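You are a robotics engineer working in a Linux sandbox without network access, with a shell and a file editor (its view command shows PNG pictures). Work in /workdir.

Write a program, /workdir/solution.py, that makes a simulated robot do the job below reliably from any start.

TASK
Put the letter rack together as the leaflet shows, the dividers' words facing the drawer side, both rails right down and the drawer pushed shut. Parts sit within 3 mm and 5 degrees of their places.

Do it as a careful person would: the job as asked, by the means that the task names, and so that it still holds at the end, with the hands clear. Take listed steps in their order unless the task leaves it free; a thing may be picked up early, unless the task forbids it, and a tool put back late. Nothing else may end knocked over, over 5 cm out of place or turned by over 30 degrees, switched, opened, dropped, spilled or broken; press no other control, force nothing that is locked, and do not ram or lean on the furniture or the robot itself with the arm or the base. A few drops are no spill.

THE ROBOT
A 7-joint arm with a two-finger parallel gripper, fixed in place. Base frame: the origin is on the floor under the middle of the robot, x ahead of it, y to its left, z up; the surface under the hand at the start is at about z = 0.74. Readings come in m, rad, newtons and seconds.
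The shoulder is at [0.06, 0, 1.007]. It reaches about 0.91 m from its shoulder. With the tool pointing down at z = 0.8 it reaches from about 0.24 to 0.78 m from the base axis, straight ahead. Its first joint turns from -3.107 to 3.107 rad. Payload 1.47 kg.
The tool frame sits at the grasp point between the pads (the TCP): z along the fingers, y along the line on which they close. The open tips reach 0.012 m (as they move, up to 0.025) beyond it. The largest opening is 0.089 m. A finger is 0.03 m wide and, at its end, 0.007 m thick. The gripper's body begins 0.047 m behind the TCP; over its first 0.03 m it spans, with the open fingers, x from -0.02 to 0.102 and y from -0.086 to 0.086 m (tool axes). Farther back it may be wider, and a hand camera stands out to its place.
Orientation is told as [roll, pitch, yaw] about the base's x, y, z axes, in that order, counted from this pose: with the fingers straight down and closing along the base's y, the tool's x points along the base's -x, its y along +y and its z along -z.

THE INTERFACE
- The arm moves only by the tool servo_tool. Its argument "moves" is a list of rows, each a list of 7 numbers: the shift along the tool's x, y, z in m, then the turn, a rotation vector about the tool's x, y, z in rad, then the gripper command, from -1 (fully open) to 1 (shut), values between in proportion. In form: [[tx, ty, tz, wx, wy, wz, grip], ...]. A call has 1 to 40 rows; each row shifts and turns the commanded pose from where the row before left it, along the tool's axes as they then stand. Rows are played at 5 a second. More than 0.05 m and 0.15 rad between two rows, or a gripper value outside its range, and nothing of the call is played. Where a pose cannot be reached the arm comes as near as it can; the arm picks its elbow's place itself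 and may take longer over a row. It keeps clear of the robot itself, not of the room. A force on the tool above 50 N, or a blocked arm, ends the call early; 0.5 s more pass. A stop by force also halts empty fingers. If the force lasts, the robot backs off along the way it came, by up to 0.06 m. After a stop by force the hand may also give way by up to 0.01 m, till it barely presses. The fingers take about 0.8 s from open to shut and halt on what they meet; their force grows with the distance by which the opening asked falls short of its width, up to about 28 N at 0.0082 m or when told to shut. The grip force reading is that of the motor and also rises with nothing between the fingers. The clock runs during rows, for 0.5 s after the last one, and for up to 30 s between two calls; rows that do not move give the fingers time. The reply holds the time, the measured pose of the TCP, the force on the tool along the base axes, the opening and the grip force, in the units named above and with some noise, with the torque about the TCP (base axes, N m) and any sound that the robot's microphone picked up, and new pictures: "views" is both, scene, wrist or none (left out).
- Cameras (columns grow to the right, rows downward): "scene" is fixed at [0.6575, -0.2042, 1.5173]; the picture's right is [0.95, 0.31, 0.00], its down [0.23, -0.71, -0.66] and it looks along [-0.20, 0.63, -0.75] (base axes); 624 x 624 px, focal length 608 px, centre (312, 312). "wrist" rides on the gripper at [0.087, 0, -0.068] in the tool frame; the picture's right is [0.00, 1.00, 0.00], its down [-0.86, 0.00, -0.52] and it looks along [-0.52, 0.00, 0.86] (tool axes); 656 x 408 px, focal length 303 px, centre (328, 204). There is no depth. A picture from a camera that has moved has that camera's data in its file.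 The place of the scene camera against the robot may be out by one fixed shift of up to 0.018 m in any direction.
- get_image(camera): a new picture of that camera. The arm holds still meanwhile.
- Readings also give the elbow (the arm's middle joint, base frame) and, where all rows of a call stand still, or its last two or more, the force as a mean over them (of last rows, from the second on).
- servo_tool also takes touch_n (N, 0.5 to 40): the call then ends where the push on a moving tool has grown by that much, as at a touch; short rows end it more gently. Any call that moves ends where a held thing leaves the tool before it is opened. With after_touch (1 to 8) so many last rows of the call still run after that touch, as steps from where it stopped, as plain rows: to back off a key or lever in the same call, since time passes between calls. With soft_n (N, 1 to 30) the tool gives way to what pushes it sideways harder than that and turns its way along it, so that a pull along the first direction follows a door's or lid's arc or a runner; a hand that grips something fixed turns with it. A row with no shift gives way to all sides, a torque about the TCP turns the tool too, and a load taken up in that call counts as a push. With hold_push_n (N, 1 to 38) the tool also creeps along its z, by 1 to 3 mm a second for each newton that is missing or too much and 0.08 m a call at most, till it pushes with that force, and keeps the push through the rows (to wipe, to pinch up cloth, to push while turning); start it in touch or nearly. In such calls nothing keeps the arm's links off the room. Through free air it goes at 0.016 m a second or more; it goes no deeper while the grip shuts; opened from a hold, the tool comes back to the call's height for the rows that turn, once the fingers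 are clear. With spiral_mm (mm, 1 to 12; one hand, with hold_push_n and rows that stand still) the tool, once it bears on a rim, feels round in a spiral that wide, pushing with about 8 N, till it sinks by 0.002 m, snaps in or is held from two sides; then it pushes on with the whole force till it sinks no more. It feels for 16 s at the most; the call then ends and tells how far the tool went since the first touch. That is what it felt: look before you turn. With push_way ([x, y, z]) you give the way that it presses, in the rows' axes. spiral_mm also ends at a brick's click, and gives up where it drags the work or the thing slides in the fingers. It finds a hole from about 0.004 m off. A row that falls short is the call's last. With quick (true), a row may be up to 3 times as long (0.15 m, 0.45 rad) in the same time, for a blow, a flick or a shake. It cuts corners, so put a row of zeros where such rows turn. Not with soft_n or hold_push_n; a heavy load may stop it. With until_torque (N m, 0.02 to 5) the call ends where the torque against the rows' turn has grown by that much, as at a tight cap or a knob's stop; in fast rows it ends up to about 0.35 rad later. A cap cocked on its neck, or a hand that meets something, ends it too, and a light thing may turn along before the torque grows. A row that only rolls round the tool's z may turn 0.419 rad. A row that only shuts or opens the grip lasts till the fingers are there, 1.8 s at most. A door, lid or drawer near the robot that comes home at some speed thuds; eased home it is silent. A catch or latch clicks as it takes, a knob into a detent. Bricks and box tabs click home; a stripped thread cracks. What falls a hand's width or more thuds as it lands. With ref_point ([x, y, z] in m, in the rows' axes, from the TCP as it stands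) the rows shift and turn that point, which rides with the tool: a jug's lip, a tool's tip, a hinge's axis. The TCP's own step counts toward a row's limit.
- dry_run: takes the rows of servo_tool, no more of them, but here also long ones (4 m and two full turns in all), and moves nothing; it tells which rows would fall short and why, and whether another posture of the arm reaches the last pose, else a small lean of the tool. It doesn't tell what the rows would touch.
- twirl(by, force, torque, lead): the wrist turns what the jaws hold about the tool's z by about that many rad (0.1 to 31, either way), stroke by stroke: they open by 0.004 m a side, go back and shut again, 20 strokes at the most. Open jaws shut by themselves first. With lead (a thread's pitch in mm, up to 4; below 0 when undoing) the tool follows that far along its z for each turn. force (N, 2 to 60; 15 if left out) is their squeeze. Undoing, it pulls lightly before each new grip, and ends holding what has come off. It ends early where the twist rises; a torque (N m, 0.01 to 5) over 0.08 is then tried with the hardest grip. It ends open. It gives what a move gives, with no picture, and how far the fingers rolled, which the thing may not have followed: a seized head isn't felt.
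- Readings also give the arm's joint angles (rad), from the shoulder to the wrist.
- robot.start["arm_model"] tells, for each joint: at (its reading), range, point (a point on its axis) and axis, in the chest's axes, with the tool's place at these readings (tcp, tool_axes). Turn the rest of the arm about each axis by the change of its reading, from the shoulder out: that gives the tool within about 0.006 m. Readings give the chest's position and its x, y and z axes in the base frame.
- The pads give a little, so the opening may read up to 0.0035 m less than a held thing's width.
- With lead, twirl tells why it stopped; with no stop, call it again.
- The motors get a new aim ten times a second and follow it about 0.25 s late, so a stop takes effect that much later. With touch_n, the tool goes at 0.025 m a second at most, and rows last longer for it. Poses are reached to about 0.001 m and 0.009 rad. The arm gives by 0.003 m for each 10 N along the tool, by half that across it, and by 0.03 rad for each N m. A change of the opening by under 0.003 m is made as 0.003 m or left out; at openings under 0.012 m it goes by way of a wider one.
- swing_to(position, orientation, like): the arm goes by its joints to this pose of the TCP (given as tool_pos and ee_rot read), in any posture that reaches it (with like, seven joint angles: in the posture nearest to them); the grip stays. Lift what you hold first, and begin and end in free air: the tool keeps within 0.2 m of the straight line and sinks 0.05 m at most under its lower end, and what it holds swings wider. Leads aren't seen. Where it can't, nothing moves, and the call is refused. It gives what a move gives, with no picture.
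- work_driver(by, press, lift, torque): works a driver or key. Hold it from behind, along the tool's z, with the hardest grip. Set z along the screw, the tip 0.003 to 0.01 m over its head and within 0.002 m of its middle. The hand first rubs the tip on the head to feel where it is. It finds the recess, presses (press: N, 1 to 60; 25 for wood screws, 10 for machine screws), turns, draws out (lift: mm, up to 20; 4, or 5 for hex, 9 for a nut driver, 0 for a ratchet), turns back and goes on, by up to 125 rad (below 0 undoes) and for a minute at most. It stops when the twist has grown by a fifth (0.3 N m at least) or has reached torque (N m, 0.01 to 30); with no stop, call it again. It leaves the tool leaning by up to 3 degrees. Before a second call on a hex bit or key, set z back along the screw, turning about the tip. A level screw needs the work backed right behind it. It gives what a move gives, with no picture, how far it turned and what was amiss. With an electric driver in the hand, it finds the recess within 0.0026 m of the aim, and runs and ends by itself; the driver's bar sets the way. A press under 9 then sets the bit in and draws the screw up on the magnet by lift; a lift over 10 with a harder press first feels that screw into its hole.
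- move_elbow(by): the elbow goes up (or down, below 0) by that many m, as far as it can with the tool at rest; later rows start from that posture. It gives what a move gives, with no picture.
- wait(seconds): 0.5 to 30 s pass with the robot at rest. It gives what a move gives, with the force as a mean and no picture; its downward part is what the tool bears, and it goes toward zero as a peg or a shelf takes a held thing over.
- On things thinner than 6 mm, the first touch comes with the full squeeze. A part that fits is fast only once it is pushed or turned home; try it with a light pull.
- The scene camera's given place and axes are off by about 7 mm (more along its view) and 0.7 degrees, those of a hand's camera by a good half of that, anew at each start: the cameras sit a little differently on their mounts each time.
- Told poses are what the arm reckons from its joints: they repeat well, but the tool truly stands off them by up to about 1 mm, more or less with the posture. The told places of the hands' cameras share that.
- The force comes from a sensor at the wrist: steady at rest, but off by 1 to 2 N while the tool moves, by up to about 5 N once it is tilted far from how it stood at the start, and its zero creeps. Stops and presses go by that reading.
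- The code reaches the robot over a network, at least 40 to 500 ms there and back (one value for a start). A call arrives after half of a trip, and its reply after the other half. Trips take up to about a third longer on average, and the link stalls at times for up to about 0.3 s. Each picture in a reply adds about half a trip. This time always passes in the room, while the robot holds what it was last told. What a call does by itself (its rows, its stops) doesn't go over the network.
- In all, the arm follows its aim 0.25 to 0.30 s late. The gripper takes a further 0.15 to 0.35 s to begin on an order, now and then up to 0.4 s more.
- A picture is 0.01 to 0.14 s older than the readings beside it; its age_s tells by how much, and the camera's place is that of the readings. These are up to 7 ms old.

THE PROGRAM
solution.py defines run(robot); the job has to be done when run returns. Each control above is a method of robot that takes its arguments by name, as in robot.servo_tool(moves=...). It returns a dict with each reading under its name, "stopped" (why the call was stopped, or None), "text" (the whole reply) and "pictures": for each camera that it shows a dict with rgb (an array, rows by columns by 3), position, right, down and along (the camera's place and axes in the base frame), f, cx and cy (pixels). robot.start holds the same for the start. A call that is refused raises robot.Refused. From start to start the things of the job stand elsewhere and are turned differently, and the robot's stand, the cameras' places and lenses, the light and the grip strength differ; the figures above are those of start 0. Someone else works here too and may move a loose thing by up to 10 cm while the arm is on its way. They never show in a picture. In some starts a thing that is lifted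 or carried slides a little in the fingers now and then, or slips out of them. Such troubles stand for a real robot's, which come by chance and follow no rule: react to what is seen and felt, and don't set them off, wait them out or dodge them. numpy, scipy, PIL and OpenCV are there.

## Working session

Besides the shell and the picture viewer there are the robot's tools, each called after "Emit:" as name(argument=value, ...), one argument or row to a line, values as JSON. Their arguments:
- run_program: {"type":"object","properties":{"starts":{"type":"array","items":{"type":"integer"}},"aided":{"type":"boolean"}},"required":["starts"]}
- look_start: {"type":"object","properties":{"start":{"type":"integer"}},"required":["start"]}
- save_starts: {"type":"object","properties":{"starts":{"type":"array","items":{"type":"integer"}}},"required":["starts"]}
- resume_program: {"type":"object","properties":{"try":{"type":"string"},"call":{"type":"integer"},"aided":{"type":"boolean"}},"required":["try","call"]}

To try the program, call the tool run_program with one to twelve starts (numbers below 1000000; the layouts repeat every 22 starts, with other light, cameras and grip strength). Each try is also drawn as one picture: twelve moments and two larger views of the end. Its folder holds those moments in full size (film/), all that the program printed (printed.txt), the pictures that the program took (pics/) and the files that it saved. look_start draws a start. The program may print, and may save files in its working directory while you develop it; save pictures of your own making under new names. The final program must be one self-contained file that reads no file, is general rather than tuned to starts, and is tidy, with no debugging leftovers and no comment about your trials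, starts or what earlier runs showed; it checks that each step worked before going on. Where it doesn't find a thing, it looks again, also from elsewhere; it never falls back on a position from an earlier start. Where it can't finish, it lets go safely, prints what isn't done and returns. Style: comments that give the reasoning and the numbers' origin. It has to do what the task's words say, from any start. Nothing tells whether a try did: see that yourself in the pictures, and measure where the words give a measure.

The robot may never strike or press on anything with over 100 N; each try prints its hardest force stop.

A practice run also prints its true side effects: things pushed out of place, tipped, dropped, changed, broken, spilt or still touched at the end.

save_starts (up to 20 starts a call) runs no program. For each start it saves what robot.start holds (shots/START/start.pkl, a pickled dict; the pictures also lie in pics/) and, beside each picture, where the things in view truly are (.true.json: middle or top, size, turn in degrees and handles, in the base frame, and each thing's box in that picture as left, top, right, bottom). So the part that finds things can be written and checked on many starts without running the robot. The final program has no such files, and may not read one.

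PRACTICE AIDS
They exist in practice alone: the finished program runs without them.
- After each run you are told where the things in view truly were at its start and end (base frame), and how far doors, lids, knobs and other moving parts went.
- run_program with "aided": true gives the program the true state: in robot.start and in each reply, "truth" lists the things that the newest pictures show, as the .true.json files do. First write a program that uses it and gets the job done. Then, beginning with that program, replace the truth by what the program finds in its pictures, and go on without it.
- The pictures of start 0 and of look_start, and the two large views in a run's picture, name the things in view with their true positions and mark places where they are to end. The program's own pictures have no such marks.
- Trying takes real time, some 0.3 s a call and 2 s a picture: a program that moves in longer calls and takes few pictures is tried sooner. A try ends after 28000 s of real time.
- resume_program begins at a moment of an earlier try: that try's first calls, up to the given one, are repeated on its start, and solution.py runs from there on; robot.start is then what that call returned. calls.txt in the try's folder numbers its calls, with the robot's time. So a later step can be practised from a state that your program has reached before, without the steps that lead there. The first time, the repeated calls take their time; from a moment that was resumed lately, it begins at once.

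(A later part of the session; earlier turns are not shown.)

```bash
cd /workdir && ls && wc -l src/*.py
```

```text
build.py
pics
runs
shots
solution.py
src
start0
w
   92 src/a_geom.py
  209 src/b_shapes.py
  272 src/c_vision.py
  126 src/d_arm.py
  178 src/e_bench.py
  147 src/f_job.py
  147 src/g_parts.py
  257 src/h_steps.py
   63 src/z_dev.py
 1491 total
```

```bash
cd /workdir && cat src/a_geom.py src/b_shapes.py
```

```text
from functools import cache

import cv2
import numpy as np
from scipy import fft, ndimage
from scipy.spatial import ConvexHull, cKDTree
from scipy.spatial.transform import Rotation

MM = 1e-3
DEG = np.pi / 180
UP = np.array([0, 0, 1.0])


# ----------------------------------------------------------------------------
# Poses are 4 x 4 matrices, so that they chain from left to right with "@".
# ----------------------------------------------------------------------------

def pose(axes=np.eye(3), place=(0, 0, 0)):
    T = np.eye(4)
    T[:3, :3], T[:3, 3] = axes, place
    return T


def shift(x=0.0, y=0.0, z=0.0):
    return pose(place=(x, y, z))


def turn(x=0.0, y=0.0, z=0.0):
    return pose(Rotation.from_rotvec([x, y, z]).as_matrix())


def step(six):
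    """The pose of a shift (three numbers) and a rotation vector (three more)."""
    return shift(*six[:3]) @ turn(*six[3:6])


def between(A, B):
    """The six numbers that lead from pose A to pose B, along A's axes."""
    D = inverse(A) @ B
    return np.r_[D[:3, 3], Rotation.from_matrix(D[:3, :3]).as_rotvec()]


def blend(A, B, share):
    return A @ step(share * between(A, B))


def inverse(T):
    return pose(T[:3, :3].T, -T[:3, :3].T @ T[:3, 3])


def carry(T, points):
    return np.asarray(points, float) @ T[:3, :3].T + T[:3, 3]


def heading(T):
    return np.arctan2(T[1, 0], T[0, 0])


def wrap(angle):
    return (angle + np.pi) % (2 * np.pi) - np.pi


def size(vector):
    return np.linalg.norm(vector, axis=-1)


class Solid:
    """A convex body, kept as the planes round its corners."""

    def __init__(self, corners):
        self.corners = np.array(corners, float) * MM
        planes = np.unique(ConvexHull(self.corners).equations.round(7), axis=0)
        self.normals, self.offsets = planes[:, :3], -planes[:, 3]

    def gap(self, points):
        """How far each point is outside, at least (below 0: inside)."""
        return (points @ self.normals.T - self.offsets).max(-1)

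    def hides(self, points, eye, grow):
        """Whether the lines of sight from the points to the eye run through the body."""
        room = self.offsets + grow - points @ self.normals.T
        rate = (eye - points) @ self.normals.T
        at = room / np.where(np.abs(rate) < 1e-12, 1e-12, rate)
        return np.where(rate <= -1e-12, at, 0).max(1) < np.where(rate > -1e-12, at, 1).min(1).clip(max=1)

    def skin(self, spacing=8 * MM):
        """Points spread over the surface."""
        low, high = self.corners.min(0), self.corners.max(0)
        lines = [np.linspace(a, b, int(np.ceil((b - a) / spacing)) + 1) for a, b in zip(low, high)]
        grid = np.stack(np.meshgrid(*lines), -1).reshape(-1, 3)
        gap = self.gap(grid)
        return np.vstack([grid[(gap < 0.1 * MM) & (gap > -0.7 * spacing)], self.corners])


# ----------------------------------------------------------------------------
# The parts' shapes. Lengths here are in mm, measured by fitting these outlines
# to close pictures. Each origin is under the part's middle, with z up.
# ----------------------------------------------------------------------------

def box(xs, ys, zs):
    return Solid([(x, y, z) for x in xs for y in ys for z in zs])


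def loop(corners):
    return list(zip(corners, corners[1:] + corners[:1]))


def oblong(xs, ys, z):
    return loop([(xs[0], ys[0], z), (xs[1], ys[0], z), (xs[1], ys[1], z), (xs[0], ys[1], z)])


def ring(x, y, z, radius):
    return loop([(x + radius * np.cos(a), y + radius * np.sin(a), z)
                 for a in np.arange(36) * 10 * DEG])


def block_edges(xs, ys, zs):
    posts = [((x, y, zs[0]), (x, y, zs[1])) for x in xs for y in ys]
    return oblong(xs, ys, zs[0]) + oblong(xs, ys, zs[1]) + posts


def mirrored(half):
    return half + [(-x, z) for x, z in half[::-1]]


def plate_edges(outline):
    """Dividers and rails are cut from 6 mm board, which stands in their x-z plane."""
    front, back = ([(x, y, z) for x, z in outline] for y in (-3, 3))
    return loop(front) + loop(back) + list(zip(front, back))


def plate(outline):
    return Solid([(x, y, z) for x, z in outline for y in (-3, 3)])


def along(edges, spacing):
    """Points (m) along edges (mm), with each one's direction and its edge's number."""
    points, ways, numbers = [], [], []
    for number, (a, b) in enumerate(np.array(edges, float)):
        count = max(1, round(size(b - a) / spacing) - 1)
        points += [a + (b - a) * (k + 1) / (count + 1) for k in range(count)]
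        ways += [(b - a) / size(b - a)] * count
        numbers += [number] * count
    return np.array(points) * MM, np.array(ways), np.array(numbers)


def edge_cue(edges):
    """Level edges to search for. A direction is kept doubled, as a line has no sense."""
    points, ways, _ = along(edges, 3)
    return "edge", points, (ways[:, 0] + 1j * ways[:, 1]) ** 2


def colour_cue(colour, lines, weight=1.0):
    """Level lines that should (weight above 0) or should not show a colour."""
    points = along(lines, 3)[0]
    return colour, points, np.full(len(points), weight)


class Shape:
    def __init__(self, edges, solids, cues, span, spacing=1.5):
        self.points, self.ways, self.numbers = along(edges, spacing)
        self.solids = solids
        self.cues = cues
        self.span = span                      # the turn after which it looks the same
        self.skin = np.vstack([solid.skin() for solid in solids])
        self.bounds = box(*np.column_stack([self.skin.min(0), self.skin.max(0)]) / MM)

    def say(self, index):
        """Weights for some edge points. Those of one edge err alike, so together they count as two at most."""
        numbers = self.numbers[index]
        return 2 / (2 + np.bincount(numbers, minlength=1)[numbers])

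    def gap(self, points, limit):
        """The least distance of the points from the shape, if that is under limit."""
        points = points[self.bounds.gap(points) < limit]
        return min(solid.gap(points).min(initial=limit) for solid in self.solids)


BASE_X, BASE_Y, BASE_TOP = 120, 65, 42        # the drawer side is at -y
SLOT_X, SLOT_YS, TAB = -35, (45, 15, -15, -45), 12
RECESS_X, RECESS_Y, RECESS_R, RECESS_DEPTH = 85.6, 20, 25.6, 7
MOUTH_XS, MOUTH_ZS = (60.1, 111.7), (6.5, 29.5)
RAIL_XS, RAIL_TOP = (-105, 35), 40            # where the dividers' notches line up
DRAWER_FACE, DRAWER_BACK = -31, 49            # the drawer's box, from its front plate on
CUP_R, CUP_TOP = 24, 75
TRAY_X, TRAY_Y, TRAY_TOP, TRAY_FLOOR = 100, 120, 13.5, 6
TRAY_BLOCK = 18                               # the top of the block that holds the dividers

# The leaflet's steps 2 to 5 go from the tallest divider, at the back, to the lowest.
DIVIDER_TOPS = {"blue": 134, "green": 114, "yellow": 94, "red": 74}


def base_shape():
    top = oblong((-BASE_X, BASE_X), (-BASE_Y, BASE_Y), BASE_TOP)
    marks = ring(RECESS_X, RECESS_Y, BASE_TOP, RECESS_R)
    for y in SLOT_YS:
        marks += oblong((SLOT_X - 40.5, SLOT_X + 40.5), (y - 3.35, y + 3.35), BASE_TOP)
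    mouth = loop([(MOUTH_XS[i], -BASE_Y, MOUTH_ZS[k]) for i, k in ((0, 0), (1, 0), (1, 1), (0, 1))])
    extent = (-BASE_X, BASE_X), (-BASE_Y, BASE_Y), (0, BASE_TOP)
    return Shape(block_edges(*extent) + marks + mouth, [box(*extent)],
                 [edge_cue(top + marks)], 2 * np.pi, spacing=2.5)


def divider_shape(colour, top):
    crown = [(46, top - 12), (42.5, top - 3.5), (34, top)]
    notch = [(74.8, 40), (73.6, 38), (73.6, 26), (66.4, 26), (66.4, 38), (65.2, 40)]
    ear = [(82, TAB), (82, 40), *notch, (46, 40)]
    solids = [plate(mirrored([(46, TAB)] + crown)), box((-40, 40), (-3, 3), (0, TAB)),
              box((-82, 82), (-3, 3), (TAB, 26)), box((-66.4, 66.4), (-3, 3), (26, 40)),
              box((73.6, 82), (-3, 3), (26, 40)), box((-82, -73.6), (-3, 3), (26, 40))]
    cues = [colour_cue(colour, [((-x, 0, z), (x, 0, z))])
            for x, z in ((40, top - 2), (44, (top + 40) / 2), (80, 22))]
    cues += [colour_cue(colour, [((-40, y, top), (40, y, top)) for y in (-8, 8)], -0.5),
             colour_cue(colour, [((x, 0, top - 14), (1.3 * x, 0, top - 14)) for x in (-49, 49)], -2)]
    return Shape(plate_edges(mirrored([(40, 0), (40, TAB)] + ear + crown)), solids, cues, np.pi)


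def rail_shape():
    half = []
    for x in (15, 45):
        half += [(x - 5.1, 0), (x - 3.6, 2), (x - 3.6, 14.4), (x + 3.6, 14.4), (x + 3.6, 2), (x + 5.1, 0)]
    crown = [(68, RAIL_TOP - 8), (60, RAIL_TOP)]
    teeth = (-68, -48.6), (-41.4, -18.6), (-11.4, 11.4), (18.6, 41.4), (48.6, 68)
    solids = [plate(mirrored([(68, 14.4)] + crown))] + [box(xs, (-3, 3), (0, 14.4)) for xs in teeth]
    cues = [colour_cue("brown", [((-x, 0, z), (x, 0, z))]) for x, z in ((60, 37), (66, 27), (66, 17))]
    cues += [colour_cue("brown", [((-60, y, RAIL_TOP), (60, y, RAIL_TOP)) for y in (-8, 8)], -0.5),
             colour_cue("brown", [((x, 0, 28), (1.2 * x, 0, 28)) for x in (-71, 71)], -2)]
    return Shape(plate_edges(mirrored(half + [(68, 0)] + crown)), solids, cues, np.pi)


def drawer_shape():
    ys = DRAWER_FACE, DRAWER_BACK
    front = (-29, 29), (DRAWER_FACE - 5, DRAWER_FACE), (0, 26)
    inside = (-22, 22), (DRAWER_FACE + 3, DRAWER_BACK - 4.7), (3.7, 22)
    edges = block_edges((-25, 25), ys, (0, 22)) + block_edges(*front) + block_edges(*inside)
    solids = [box(*front), box((-25, -22), ys, (0, 22)), box((22, 25), ys, (0, 22)),
              box((-25, 25), (inside[1][1], ys[1]), (0, 22)), box((-25, 25), (ys[0], inside[1][0]), (0, 22)),
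              box((-25, 25), ys, (0, 3.7)), box((-7, 7), (-49, front[1][0]), (6, 20))]
    cues = [edge_cue(oblong((-23.5, 23.5), (ys[0], ys[1] - 2), 22)), edge_cue(oblong(*front[:2], 26)),
            colour_cue("brown", [((-28, DRAWER_FACE - 3, 22), (28, DRAWER_FACE - 3, 22))]),
            colour_cue("yellow", [((-3, -44, 14), (3, -44, 14))], 4)]
    return Shape(edges, solids, cues, 2 * np.pi)


def cup_shape():
    rim, foot = ring(0, 0, CUP_TOP, CUP_R), ring(0, 0, 0, CUP_R)
    inner = ring(0, 0, CUP_TOP, CUP_R - 3)
    cues = [edge_cue(rim + inner), colour_cue("white", oblong((-10, 10), (-10, 10), 25))]
    flanks = [(a, b) for (a, _), (b, _) in zip(foot, rim)]
    return Shape(rim + inner + foot + flanks, [Solid([a for a, _ in rim[::2] + foot[::2]])], cues, 0)


def tray_shape():
    xs, ys = np.array([-TRAY_X, TRAY_X]), np.array([-TRAY_Y, TRAY_Y])
    wall = np.array([5.5, -5.5])
    edges = block_edges(xs, ys, (0, TRAY_TOP)) + block_edges(xs + wall, ys + wall, (TRAY_FLOOR, TRAY_TOP))
    solids = [box(xs, ys, (0, TRAY_FLOOR))]
    solids += [box(pair, ys, (0, TRAY_TOP)) for pair in zip(xs, xs + wall)]
    solids += [box(xs, pair, (0, TRAY_TOP)) for pair in zip(ys, ys + wall)]
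    cues = [edge_cue(oblong(xs + 0.7 * wall, ys + 0.7 * wall, 10)),
            colour_cue("pale", oblong(xs + 3 * wall, ys + 3 * wall, TRAY_FLOOR), 0.3),
            colour_cue("pale", oblong(xs - wall, ys - wall, TRAY_FLOOR), -0.3)]
    return Shape(edges, solids, cues, np.pi, spacing=5)


@cache
def hand_shape(opening_mm):
    """The gripper in the tool frame. The fingers swing, so the tips draw back as they open."""
    gap = opening_mm / 2
    tip = tip_length(opening_mm * MM) / MM
    solids = [box((-30, 30), (-50, 50), (-150, -45)),            # body
              box((-53, -28), (-17, 17), (-120, -70)),           # plug
              box((30, 115), (-45, 45), (-100, -55))]            # camera and its bracket
    for side in (-1, 1):
        def slab(*corners):
            return Solid([(x, side * y, z) for x in (-15, 15) for y, z in corners])
        solids += [slab((gap, tip), (gap + 6.5, tip), (gap, tip - 16), (gap + 6.5, tip - 16)),
                   slab((gap, tip - 16), (gap + 14, tip - 16), (gap, tip - 48), (gap + 16, tip - 48)),
                   slab((gap, tip - 48), (gap + 16, tip - 48), (gap + 45, tip - 70), (gap + 45, -75), (gap, -75))]
    return Shape([], solids, [], 2 * np.pi)


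def tip_length(opening):
    """How far the tips reach beyond the TCP: 12 to 25 mm, on links 55 mm long."""
    return np.sqrt(0.055 ** 2 - (opening / 2 - 0.009) ** 2) - 0.030


class Thing:
    """A part or tray. Its pose is in the base frame, or in the tool's while it is held."""

    def __init__(self, name, shape, at=None):
        self.name, self.shape, self.at = name, shape, at
        self.held = False

    def place(self, tool):
        return tool @ self.at if self.held else self.at

    def like(self, other):
        """Of the poses in which it looks the same, the one turned most like other."""
        span = self.shape.span or 1e-6
        return self.at @ turn(z=span * round(wrap(heading(other) - heading(self.at)) / span))
```

```bash
cd /workdir && cat src/c_vision.py
```

```text
# ----------------------------------------------------------------------------
# Seeing: a coarse search over the table, then a fit of the shapes' edges.
# ----------------------------------------------------------------------------

# Colours as limits on log(R/G), log(B/G) and log(G), all relative to the table's wood,
# which takes out the light and the camera's cast. A row (a, b, g, c) asks that
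# a log(R/G) + b log(B/G) + g log(G) > c; each limit lies midway to the nearest other colour.
COLOURS = {"blue": [(0, 1, 0, 0.45), (-1, 0, 0, 0.2), (0, 0, -1, -0.35)],
           "green": [(-1, 0, 0, 0.22), (-1, -1, 0, 0.2)],
           "yellow": [(0, -1, 0, 0.27), (-1, 0, 0, -0.25)],
           "red": [(1, 0, 0, 0.32)],
           "brown": [(2, 2, 0, 0.09), (1, 0, 0, -0.15), (-1, 0, 0, -0.35), (0, 0, -0.5, -0.05)],
           "white": [(0, 1, 0, 0.13), (-1, 0, 0, 0.05), (0, 0, 1, 0.1)],
           "pale": [(-2, 0, 0, 0.07), (1, 0, 0, -0.35), (0, -1, 0, -0.22)],
           "wood": [(1, 0, 0, -0.15), (-1, 0, 0, -0.17), (0, 1, 0, -0.25), (-1, -1, 0, -0.12), (0, 0, 1, -1.0)]}

GAMMA = 2.2                                   # light against a picture's grey values
CELL = 3 * MM                                 # the search's grid

# How far a pose may be from what is expected: along x, y, z, then about x, y, z.
ROUGH = np.array([10 * MM] * 3 + [1 * DEG, 1 * DEG, 5 * DEG])                  # before calibrating
STANDING = np.array([10 * MM, 10 * MM, 0.5 * MM, 0.15 * DEG, 0.15 * DEG, 5 * DEG])
UPRIGHT = np.array([10 * MM, 10 * MM, 1 * MM, 1.5 * DEG, 0.3 * DEG, 5 * DEG])      # a plate with play
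SEATED = np.array([3 * MM, 3 * MM, 3 * MM, 2 * DEG, 2 * DEG, 2 * DEG])
HELD = np.array([3 * MM, 0.5 * MM, 3 * MM, 0.5 * DEG, 3 * DEG, 0.5 * DEG])      # the pads close along y
FIXED = np.full(6, 1e-7)
MOUNT = np.array([4 * MM] * 3 + [0.5 * DEG] * 3 + [0.006])    # the camera on the hand; focal length
TRUST = 10.0                                  # per px squared: an edge is found to 0.2 or 0.3 px
JITTER = np.array([0.3 * MM] * 3 + [0.06 * DEG] * 3)          # a told pose against the true one


class View:
    """A picture of the wrist camera, with the hand's pose and opening at that time."""

    def __init__(self, picture, tool, opening):
        self.raw = picture["rgb"].astype(np.float32)
        self.focal = picture["f"]
        self.centre = np.array([picture["cx"], picture["cy"]]) - 0.5     # as an array index
        self.tool = tool
        self.hand = hand_shape(round(opening / MM)).solids[3:]
        self.jitter = np.zeros(6)
        self.light = self.rgb = None

    def balance(self, wood):
        """Scale the colours so that the table's wood is 1. A lens blurs light, not grey
        values, so edges are sought in the light; else bright things would seem larger."""
        self.light = cv2.GaussianBlur(((self.raw + 1) / np.float32(wood)) ** GAMMA, (0, 0), 0.6)
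        self.rgb = self.light ** (1 / GAMMA)
        return self

    def tints(self):
        logs = np.log(cv2.GaussianBlur(self.rgb, (0, 0), 0.7))
        return np.dstack([logs[..., 0] - logs[..., 1], logs[..., 2] - logs[..., 1], logs[..., 1]])

    def colour(self, name):
        """From 0 to 1: how surely each pixel has this colour."""
        limits = np.float32(COLOURS[name])
        return np.clip((self.tints() @ limits[:, :3].T - limits[:, 3]).min(-1) / 0.1 + 0.5, 0, 1)

    def contains(self, pixels, border=4):
        return ((pixels > border) & (pixels < np.array(self.raw.shape[1::-1]) - 1 - border)).all(-1)


def sample(image, pixels, how=cv2.INTER_LINEAR):
    """The image's values at an array of pixel places, which has two or three axes."""
    grid = np.float32(pixels if pixels.ndim == 3 else pixels[:, None])
    values = cv2.remap(image, grid[..., 0], grid[..., 1], how, borderMode=cv2.BORDER_REPLICATE)
    return values if pixels.ndim == 3 else values[:, 0]


def nearest_edges(image, pixels, normals, window):
    """Along each normal: the distance (px) to the likeliest colour step, and its contrast."""
    reach = np.arange(-window - 1.5, window + 1.6, 0.5)
    line = pixels[:, None] + reach[:, None] * normals[:, None]
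    beside = (normals[:, ::-1] * [-1, 1])[:, None]
    profile = sum(sample(image, line + k * beside, cv2.INTER_CUBIC) for k in (-1, 0, 1)) / 3
    slope, reach = size(profile[:, 2:] - profile[:, :-2]), reach[1:-1]
    peaks = (slope[:, 1:-1] >= slope[:, 2:]) & (slope[:, 1:-1] > slope[:, :-2])
    brightness = np.maximum(profile[:, 2:-2].mean(-1), 0.03)
    contrast = peaks * slope[:, 1:-1] / (GAMMA * brightness ** (1 - 1 / GAMMA))     # in grey values
    merit = np.sqrt(contrast) * np.exp(-0.5 * (reach[1:-1] / window) ** 2)
    rows, best = np.arange(len(pixels)), merit.argmax(1) + 1
    left, top, right = (slope[rows, best + k] for k in (-1, 0, 1))
    offset = reach[best] + 0.25 * (left - right) / np.minimum(left - 2 * top + right, -1e-6)
    return offset, contrast[rows, best - 1]


class Eyes:
    def __init__(self, picture, tool):
        # The camera's place is always reckoned from the tool's: its own told place wanders
        # against that by a millimetre or two, which would move what the hand holds.
        axes = np.column_stack([picture["right"], picture["down"], picture["along"]])
        self.lens = inverse(tool) @ pose(Rotation.from_matrix(axes).as_matrix(), picture["position"])
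        self.mount = np.zeros(7)              # the error of that, see MOUNT
        self.things = []                      # all that may hide something

    def camera(self, view):
        return view.tool @ self.lens @ step(self.mount[:6] + view.jitter)

    def project(self, view, points):
        """Pixel places of points in the base frame, and the points in the camera's frame."""
        local = carry(inverse(self.camera(view)), points)
        focal = view.focal * (1 + self.mount[6])
        return focal * local[..., :2] / np.maximum(local[..., 2:], 1 * MM) + view.centre, local

    def in_sight(self, view, points, things):
        """Which points are in the picture and behind neither the fingers nor the things."""
        seen = view.contains(self.project(view, points)[0])
        eye = self.camera(view)[:3, 3]
        # A thing shrinks a little so as not to hide its own edges; the fingers grow,
        # so that their edges are not taken for a part's.
        bodies = [(view.tool, view.hand, 1.5 * MM)]
        bodies += [(t.place(view.tool), t.shape.solids, -0.15 * MM) for t in things if t.at is not None]
        for place, solids, grow in bodies:
            back = inverse(place)
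            local, local_eye = carry(back, points), carry(back, eye)
            for solid in solids:
                seen[seen] = ~solid.hides(local[seen], local_eye, grow)
        return seen

    def plan_view(self, views, cue, grid):
        """A cue's strength over a level grid of points, as the views' mean."""
        total, count = 0, 0
        for view in views:
            pixels = self.project(view, grid)[0]
            coarse = grid[::4, ::4]
            seen = self.in_sight(view, coarse.reshape(-1, 3), []).reshape(coarse.shape[:2])
            seen = np.kron(seen, np.ones((4, 4), np.float32))[:grid.shape[0], :grid.shape[1]]
            if cue == "edge":
                flat = sample(view.rgb, pixels)
                gx, gy = (cv2.Sobel(flat, -1, *order) / 8 for order in ((0, 1), (1, 0)))
                across = ((gx + 1j * gy) ** 2).sum(-1)
                # Clear edges count alike, whatever their contrast; wood grain stays under 0.04.
                strength = -across / (np.abs(across) + 0.06 ** 2)
            else:
                # Where another divider is in the way, the picture says nothing either way.
                own = view.colour(cue)
                other = sum(view.colour(name) for name in DIVIDER_TOPS if name != cue)
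                strength = sample(np.clip(2 * own + other * (cue in DIVIDER_TOPS), 0, 2) - 1, pixels)
            total, count = total + strength * seen, count + seen
        mean = ndimage.gaussian_filter(total / np.maximum(count, 1), 1.2)
        return mean[::2, ::2].astype(np.complex64)

    def search(self, shape, views, middle, reach, count):
        """The likeliest poses of an upright shape with its foot at middle's height."""
        extent = max(size(points[:, :2]).max() for _, points, _ in shape.cues)
        cells = fft.next_fast_len(int(2 * (reach + extent) / CELL))
        line = (np.arange(2 * cells) - cells) * CELL / 2
        level = np.stack(np.meshgrid(line, line, [0.0], indexing="ij"), -1)[:, :, 0] + middle
        spectra = [fft.fft2(self.plan_view(views, cue, level + [0, 0, points[0, 2]]))
                   for cue, points, _ in shape.cues]
        yaws = np.arange(0, shape.span + 1e-6, CELL / extent)
        best, best_yaw = np.full((cells, cells), -np.inf), np.zeros((cells, cells))
        for yaw in yaws:
            product = 0
            for spectrum, (cue, points, weights) in zip(spectra, shape.cues):
                index = np.round(carry(turn(z=yaw), points)[:, :2] / CELL).astype(int)
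                pattern = np.zeros((cells, cells), np.complex64)
                np.add.at(pattern, tuple(index.T), weights * (np.exp(2j * yaw) if cue == "edge" else 1))
                product = product + spectrum * fft.fft2(pattern).conj()
            score = fft.ifft2(product).real
            best_yaw[score > best] = yaw
            best = np.maximum(best, score)
        level = level[::2, ::2]
        peaks = (best == ndimage.maximum_filter(best, 7)) & (size(level - middle) < reach)
        order = np.argsort(-best[peaks])[:count]
        best /= sum(np.abs(weights).sum() for _, _, weights in shape.cues)
        return [(shift(*level[peaks][k]) @ turn(z=best_yaw[peaks][k]), best[peaks][k]) for k in order]

    def match(self, view, thing, others, window):
        """The thing's edge points that the view shows: their numbers, their normals in the
        picture, and the distances and contrasts of the colour steps found there."""
        shape, place = thing.shape, thing.place(view.tool)
        points = carry(place, shape.points)
        seen = self.in_sight(view, points, others)
        if shape.span == 0:
            # A round thing's upright lines show only where the line of sight grazes it.
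            sight = (carry(inverse(place), self.camera(view)[:3, 3]) - shape.points)[:, :2]
            facing = (sight * shape.points[:, :2]).sum(1) / size(sight) / size(shape.points[:, :2])
            seen &= (shape.ways[:, 2] == 0) | (np.abs(facing) < np.sin(5 * DEG))
        index = np.flatnonzero(seen)
        if len(index) == 0:
            return index, np.zeros((0, 2)), np.zeros(0), np.zeros(0)
        pixels = self.project(view, points[index])[0]
        ways = self.project(view, carry(place, shape.points + shape.ways * 0.1 * MM)[index])[0] - pixels
        ways /= size(ways)[:, None] + 1e-12
        normals = ways[:, ::-1] * [-1, 1]
        # Edges less than 3 px apart blur into one another and would pull each other.
        a, b = cKDTree(pixels).query_pairs(4.0, output_type="ndarray").T
        apart = np.abs(((pixels[a] - pixels[b]) * normals[a]).sum(1))
        clash = (apart > 0.7) & (apart < 3) & (np.abs((ways[a] * ways[b]).sum(1)) > 0.8)
        keep = np.ones(len(index), bool)
        keep[a[clash]] = keep[b[clash]] = False
        if not keep.any():
            return index[keep], normals[keep], np.zeros(0), np.zeros(0)
        return (index[keep], normals[keep]) + nearest_edges(view.light, pixels[keep], normals[keep], window)

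    def scan(self, view, thing, places):
        """For each of many poses near a thing's own, how well its edges would lie on the picture's."""
        index, normals, _, _ = self.match(view, thing, self.things, 1.5)
        points = thing.shape.points[index]
        logs = np.log(cv2.GaussianBlur(view.rgb, (0, 0), 0.8) + 0.2)
        gx, gy = (cv2.Sobel(logs, -1, *order) / 8 for order in ((1, 0), (0, 1)))
        scores = []
        for some in np.array_split(places, len(places) // 1000 + 1):
            pixels = self.project(view, points @ some[:, :3, :3].transpose(0, 2, 1) + some[:, None, :3, 3])[0]
            slope = size(sample(gx, pixels) * normals[:, :1] + sample(gy, pixels) * normals[:, 1:])
            scores.append(slope / (slope + 0.04) @ thing.shape.say(index))
        return np.concatenate(scores)

    def fit(self, loose, views, windows=(5, 3, 2, 1.5), calibrate=False):
        """Move things so that their edges lie on the pictures'. loose maps each thing to
        its leeway. With calibrate the camera's mount is found as well. Gives, for each
        thing, the share of its visible edge points that then lie on a clear edge."""
        things = list(loose)
        others = things + [t for t in self.things if t not in loose]
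        starts = [t.at for t in things]
        mount_at = 6 * len(things)
        # With one view the told pose's error cannot be told from the things' poses.
        leeway = np.concatenate([*loose.values(), MOUNT if calibrate else np.full(7, 1e-7),
                                 *[JITTER if len(views) > 1 else FIXED] * len(views)])
        expected = np.r_[np.zeros(mount_at), self.mount * (not calibrate), np.zeros(6 * len(views))]
        state = np.r_[np.zeros(mount_at), self.mount, np.zeros(6 * len(views))]

        def adopt():
            for k, thing in enumerate(things):
                thing.at = starts[k] @ step(state[6 * k:])
            self.mount = state[mount_at:mount_at + 7].copy()
            for k, view in enumerate(views):
                view.jitter = state[mount_at + 7 + 6 * k:][:6].copy()

        adopt()
        for window in windows:
            slopes, misses, weights = [np.zeros((0, len(state)))], [np.zeros(0)], [np.zeros(0)]
            for v, view in enumerate(views):
                for k, thing in enumerate(things):
                    index, normals, miss, contrast = self.match(view, thing, others, window)
                    own, place = thing.shape.points[index], thing.place(view.tool)
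                    pixels, local = self.project(view, carry(place, own))
                    # How many pixels the point moves along its normal for each m in camera axes.
                    outward = ((pixels - view.centre) * normals).sum(1)
                    rate = np.column_stack([view.focal * normals, -outward]) / local[:, 2:]
                    own_rate = rate @ self.camera(view)[:3, :3].T @ place[:3, :3]
                    by_camera = -np.hstack([rate, np.cross(local, rate)])
                    slope = np.zeros((len(index), len(state)))
                    slope[:, 6 * k:6 * k + 6] = np.hstack([own_rate, np.cross(own, own_rate)])
                    slope[:, mount_at:mount_at + 7] = np.column_stack([by_camera, outward])
                    slope[:, mount_at + 7 + 6 * v:][:, :6] = by_camera * (not thing.held)
                    slopes.append(slope * leeway)
                    misses.append(miss)
                    weights.append(np.clip((contrast - 0.03) / 0.12, 0, 1) * thing.shape.say(index))
            slopes, misses, weights = map(np.concatenate, (slopes, misses, weights))
            change = np.zeros(len(state))
            for scale in (window / 2, window / 3, window / 4, window / 5, window / 5):
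                # Cauchy weights, narrowing, so that shadows and grain lose their say.
                trust = TRUST * weights / (1 + ((misses - slopes @ change) / scale) ** 2) ** 2
                change = np.linalg.solve((slopes.T * trust) @ slopes + np.eye(len(state)),
                                         slopes.T @ (trust * misses) + (expected - state) / leeway)
            state = state + change * leeway
            adopt()
        shares = [self.agreement(thing, views, others) for thing in things]
        for view in views:
            view.jitter = np.zeros(6)
        return shares

    def agreement(self, thing, views, others):
        """The share of a thing's visible edge points that lie on a clear edge."""
        found = [self.match(view, thing, others, 1.5) for view in views]
        good = sum(((np.abs(miss) < 0.7) & (contrast > 0.05)).sum() for _, _, miss, contrast in found)
        return good / (sum(len(index) for index, *_ in found) + 10)
```

```bash
cd /workdir && cat src/d_arm.py src/e_bench.py
```

```text
# ----------------------------------------------------------------------------
# Moving: straight lines for short moves, arcs round the shoulder for long ones.
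# ----------------------------------------------------------------------------

DOWN = pose(np.diag([-1.0, 1, -1]))           # the tool's axes where ee_rot reads zero
OUTWARD = pose(np.diag([1.0, -1, -1]))        # fingers down, the camera on the +x side
FULL_OPENING = 0.089
SPIN_LIMIT = 2.6                              # joint 7 ends at 3.05 rad; the elbow's sway takes the rest


class Trouble(Exception):
    """A step did not work out; the text says how."""


class Arm:
    def __init__(self, robot):
        self.robot = robot
        start = robot.start
        self.shoulder = np.array(start["chest position"]) + start["arm_model"]["point"][1]
        self.read(start)
        self.aim = self.tool                  # the commanded pose, from which rows count
        self.grip = -1.0
        self.free_force = self.force

    def read(self, reply):
        self.reply = reply
        self.tool = pose(Rotation.from_euler("xyz", reply["ee_rot"]).as_matrix(), reply["tool_pos"]) @ DOWN
        self.opening = reply["opening"]
        self.force = np.array(reply.get("mean force", reply["wrist_force"]))
        self.stopped = reply.get("stopped")

    def slack(self, T):
        """How much farther the arm could stretch at this pose. From the arm's model: the
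        wrist lies 0.247 m behind the TCP and 0.076 m off its axis, 0.649 m out at most."""
        wrist = T[:3, 3] - 0.247 * T[:3, 2] - self.shoulder
        lengthwise = wrist @ T[:3, 2]
        return 0.649 - np.hypot(lengthwise, size(wrist - lengthwise * T[:3, 2]) - 0.076)

    def bearing(self, point):
        """The direction and the level distance of a point from the shoulder."""
        x, y = (point - self.shoulder)[:2]
        return np.arctan2(y, x), np.hypot(x, y)

    def radial(self, direction, distance, z):
        """An upright frame at that place, its x pointing away from the shoulder."""
        return shift(*self.shoulder[:2]) @ turn(z=direction) @ shift(distance, 0, z)

    def to_polar(self, T):
        """Direction, distance, height, two angles of lean, and the spin about the fingers.
        The spin is 0 with the camera outward, which is the middle of joint 7's range."""
        direction, distance = self.bearing(T[:3, 3])
        local = turn(z=-direction) @ T @ OUTWARD
        axis = np.cross([0, 0, 1], local[:3, 2])
        lean = axis / (size(axis) + 1e-12) * np.arctan2(size(axis), local[2, 2])
        return np.array([direction, distance, T[2, 3], *lean[:2], heading(turn(*-lean) @ local)])

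    def from_polar(self, polar):
        return self.radial(*polar[:3]) @ turn(*polar[3:5]) @ turn(z=polar[5]) @ OUTWARD

    def reaches(self, T):
        return self.slack(T) > 6 * MM and abs(self.to_polar(T)[5]) < SPIN_LIMIT

    def move(self, *goals, pace=25 * MM, rest=0, **options):
        """Go straight through the goals, by pace in each row. Tells whether it got there."""
        path = [self.aim]
        for goal in goals:
            here = path[-1]
            change = between(here, goal)
            # A turn counts as the way of a point 0.2 m off.
            count = int(np.ceil(max(size(change[:3]), 0.2 * size(change[3:]), 1e-9) / pace))
            path += [blend(here, goal, (k + 1) / count) for k in range(count)]
        path += [path[-1]] * rest
        for first in range(0, len(path) - 1, 40):
            piece = path[first:first + 41]
            rows = [[*between(a, b).tolist(), self.grip] for a, b in zip(piece, piece[1:])]
            self.read(self.robot.servo_tool(moves=rows, **options))
            self.aim = piece[-1]
            if self.stopped:
                self.aim = self.where_stopped(piece)
                return False
        return True

    def where_stopped(self, path):
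        """The commanded pose after a stop: on the path after a touch, else as measured."""
        if "row's line" not in self.stopped:
            return self.tool
        fine = [blend(a, b, share) for a, b in zip(path, path[1:]) for share in np.linspace(0, 1, 21)]
        return min(fine, key=lambda T: size(T[:3, 3] - self.tool[:3, 3]))

    def rest(self, **options):
        """Stand still in free air, for a steady force reading or a picture. The count of
        the commanded pose drifts by a millimetre or two, so it is drawn to the measured one."""
        self.move(rest=2, **options)
        self.aim = blend(self.aim, self.tool, 0.5)
        self.free_force = self.force

    def push(self, way):
        """The force (N) with which the tool bears along a direction."""
        return (self.free_force - self.force) @ way

    def nudge(self, way, **options):
        return self.move(shift(*way) @ self.aim, **options)

    def feel(self, *goals, force=6.0, pace=5 * MM):
        """Go through the goals, but stop at a touch. Tells whether the way was free."""
        return self.move(*goals, pace=pace, touch_n=force)

    def trim(self, goal, point, ways):
        """Go to a pose so that a point of the load is true along the given ways. The motors'
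        aims come in steps of 1 mm and half a degree, so it may take a few small tries."""
        in_hand = carry(inverse(goal), point)
        if not self.feel(goal):
            return False
        for _ in range(4):
            miss = (point - carry(self.tool, in_hand)) @ ways.T
            print("    trim", miss / MM)
            if np.abs(miss).max() < 0.3 * MM:
                break
            self.nudge(0.8 * miss @ ways)
        return True

    def open_to(self, opening):
        self.grip = float(1 - 2 * opening / FULL_OPENING)
        self.move(rest=1)


# ----------------------------------------------------------------------------
# The bench: what stands where, how to find it, and how to get round it.
# ----------------------------------------------------------------------------

TABLE = 0.74                                  # the table's height, as the task gives it
RACK_TOP = 0.175                              # the tallest divider ends 164 mm above it


class Bench:
    def __init__(self, robot):
        self.arm = Arm(robot)
        self.eyes = Eyes(robot.start["pictures"]["wrist"], self.arm.tool)
        self.wood = None
        self.table = TABLE
        # The scene camera is aimed at the work, which tells where to look first.
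        scene = robot.start["pictures"]["scene"]
        way = np.array(scene["along"])
        self.ahead = self.arm.bearing(scene["position"] + way * (TABLE - scene["position"][2]) / way[2])[0]

        rail, tray = rail_shape(), tray_shape()
        self.base = Thing("base", base_shape())
        self.dividers = [Thing(f"{colour} divider", divider_shape(colour, top))
                         for colour, top in DIVIDER_TOPS.items()]
        self.rails = [Thing("first rail", rail), Thing("second rail", rail)]
        self.drawer = Thing("drawer", drawer_shape())
        self.cup = Thing("pen cup", cup_shape())
        self.trays = [Thing("divider tray", tray), Thing("fittings tray", tray)]
        self.things = [self.base, *self.dividers, *self.rails, self.drawer, self.cup, *self.trays]
        self.eyes.things = self.things
        self.seats = {}                       # the parts that are in, with their poses on the base
        self.overview = []
        self.sure = False                     # whether the things' poses can be trusted
        self.pulls = 0
        self.tray_shift = np.zeros(3)         # how far the hand has slid the dividers' tray

    def move_base(self, at):
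        """Note a new pose of the base, and take along what is on it."""
        self.base.at = at
        for part, seat in self.seats.items():
            part.at = at @ seat

    # -- getting about --------------------------------------------------------

    def room(self, tool, opening, spare=(), limit=20 * MM):
        """The least gap between the hand with its load and all else but the spared things."""
        moving = [(tool, hand_shape(round(opening / MM)))]
        moving += [(tool @ t.at, t.shape) for t in self.things if t.held]
        fixed = [t for t in self.things if t.at is not None and not t.held and t not in spare]
        for place, shape in moving:
            limit = min(limit, carry(place, shape.skin)[:, 2].min() - self.table)
            for thing in fixed:
                relative = inverse(thing.at) @ place
                limit = thing.shape.gap(carry(relative, shape.skin), limit)
                limit = shape.gap(carry(inverse(relative), thing.shape.skin), limit)
        return limit

    def lowest(self, tool):
        """The height over the table of the lowest point of the hand and its load."""
        shapes = [(tool, hand_shape(0))] + [(tool @ t.at, t.shape) for t in self.things if t.held]
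        return min(carry(place, shape.skin)[:, 2].min() for place, shape in shapes) - self.table

    def routes(self, start, end, levels):
        """Ways between two polar poses: at each level direct, or round a corner."""
        for level in levels:
            up, down = self.raised(start, max(level, start[2])), self.raised(end, max(level, end[2]))
            for turning, drawing in ((0.5, 0.5), (0.7, 0), (1, 0), (0.3, 1), (0, 1)):
                corner = up + (down - up) * [turning, drawing, 1, 0.5, 0.5, drawing]
                stops = [start, up, self.raised(corner, max(up[2], down[2])), down, end]
                path = []
                for a, b in zip(stops, stops[1:]):
                    # Rows of 25 mm or 0.12 rad at most, the arc round the shoulder included.
                    count = int(np.ceil(size((b - a) * [0.7, 1, 1, 0.25, 0.25, 0.22]) / 0.025))
                    path += [self.arm.from_polar(a + (b - a) * (k + 1) / count) for k in range(count)]
                yield path

    def travel(self, goal):
        """Go to a pose through free air. Things may have been moved unseen, so the empty
        hand goes far only above everything, and a load goes slowly, feeling its way."""
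        arm = self.arm
        loaded = any(thing.held for thing in self.things)
        change = between(arm.aim, goal)
        level = min(arm.aim[2, 3], goal[2, 3])
        if not loaded and (size(change[:3]) > 0.13 or size(change[3:]) > 0.5):
            level = max(T[2, 3] + RACK_TOP - self.lowest(T) for T in (arm.aim, goal))
        needed = min(12 * MM, *(self.room(T, arm.opening) - 1 * MM for T in (arm.aim, goal)))
        for path in self.routes(arm.to_polar(arm.aim), arm.to_polar(goal), level + np.arange(0, 0.25, 0.03)):
            if all(arm.slack(T) > 2 * MM and self.room(T, arm.opening) >= needed for T in path):
                if not (arm.feel(*path, pace=35 * MM) if loaded else arm.move(*path, pace=35 * MM)):
                    raise Trouble(f"the hand was stopped on its way ({arm.stopped})")
                return
        raise Trouble("there is no free way for the hand")

    def within_reach(self, T):
        polar = self.arm.to_polar(T)
        return self.arm.from_polar(self.raised(polar, polar[2]))

    def raised(self, polar, z):
        """The same polar pose at another height, drawn in until it is within reach."""
        polar = np.r_[polar[:2], z, polar[3:]]
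        while self.arm.slack(self.arm.from_polar(polar)) < 6 * MM and polar[1] > 0.3:
            polar[1] -= 5 * MM
        return polar

    # -- looking --------------------------------------------------------------

    def look(self):
        self.arm.rest(views="wrist")
        view = View(self.arm.reply["pictures"]["wrist"], self.arm.tool, self.arm.opening)
        return view if self.wood is None else view.balance(self.wood)

    def look_at(self, point, distance, spin=0.0, lean=0.0):
        """A picture with the point a little above its middle, clear of the fingers.
        The fingers lean outward by lean, or by as much more as the reach demands."""
        direction, out = self.arm.bearing(point)
        in_hand = carry(self.eyes.lens, [0, -0.1 * distance, distance])
        for extra in np.arange(0, 0.9, 0.05):
            goal = self.arm.from_polar([direction, out, point[2], 0, -lean - extra, spin]) @ shift(*-in_hand)
            if self.arm.slack(goal) > 20 * MM:
                break
        self.travel(goal)
        return self.look()

    def survey(self, sweep=(-0.5, 0.0, 0.5), distance=0.68):
        """Pictures of the table, side by side, from high enough to clear all on it."""
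        start = self.arm.bearing(self.arm.tool[:3, 3])[0]
        views = []
        for offset in sorted(sweep, reverse=bool(start > self.ahead)):
            point = self.arm.radial(self.ahead + offset, distance, self.table)[:3, 3]
            views.append(self.look_at(point, 0.44, lean=0.6))
        if self.wood is None:
            # The middle rows of these pictures show mostly bare table.
            self.wood = np.median(np.concatenate([v.raw[200:300, 220:440].reshape(-1, 3) for v in views]), 0)
        return [view.balance(self.wood) for view in views]

    def footings(self, thing):
        """The heights (mm) at which a thing may stand, its usual one first."""
        if thing is self.base or thing in self.trays:
            return [0]
        return [TRAY_FLOOR + (thing in self.dividers), 0, TRAY_BLOCK, BASE_TOP]

    def leeway(self, thing):
        return UPRIGHT if thing in self.dividers + self.rails else STANDING

    def spot(self, thing, views, middle, reach, tries=3, leeway=None):
        """Search the views for a thing that stands round middle. Tells whether it was found."""
        before, thing.at = thing.at, None
        twins = [t for t in self.things if t.shape is thing.shape and t.at is not None and not t.held]
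        found = []
        for place, score in self.eyes.search(thing.shape, views, middle, reach, tries + len(twins)):
            if all(size(place[:2, 3] - twin.at[:2, 3]) > 25 * MM for twin in twins):
                thing.at = place
                share = self.eyes.fit({thing: self.leeway(thing) if leeway is None else leeway}, views)[0]
                found.append((score * share, share, thing.at))
        merit, share, thing.at = max(found, key=lambda entry: entry[0], default=(0, 0, None))
        print(f"  spot {thing.name}: {np.round([m for m, *_ in found], 2)} {share:.2f}")
        if merit < (0.35 if thing is self.base else 0.22) or share < 0.5:
            thing.at = before
            return False
        return True

    def calibrate(self, views):
        """Find how the camera sits on the hand from views of the base from all round."""
        leeway = STANDING + [0, 0, 2 * MM, 0, 0, 0]
        self.base.at = shift(*self.base.at[:2, 3], TABLE) @ turn(z=heading(self.base.at))
        share = self.eyes.fit({self.base: leeway}, views, (10, 8, 6, 4, 3, 2, 1.5, 1.5), calibrate=True)[0]
        self.table = self.base.at[2, 3]
        print(f"  calibrate {share:.2f} {np.round(self.eyes.mount / MM, 1)} table {self.table:.4f}")
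        return share

    def on_table(self, points, views):
        """Which points on the table's level show as bare table, or lie under the base."""
        bare = self.base.shape.bounds.gap(carry(inverse(self.base.at), points + [0, 0, 20 * MM])) < 15 * MM
        for view in views:
            wood = sample(view.colour("wood"), self.eyes.project(view, points)[0]) > 0.5
            bare |= wood & self.eyes.in_sight(view, points, [self.base])
        return bare
```

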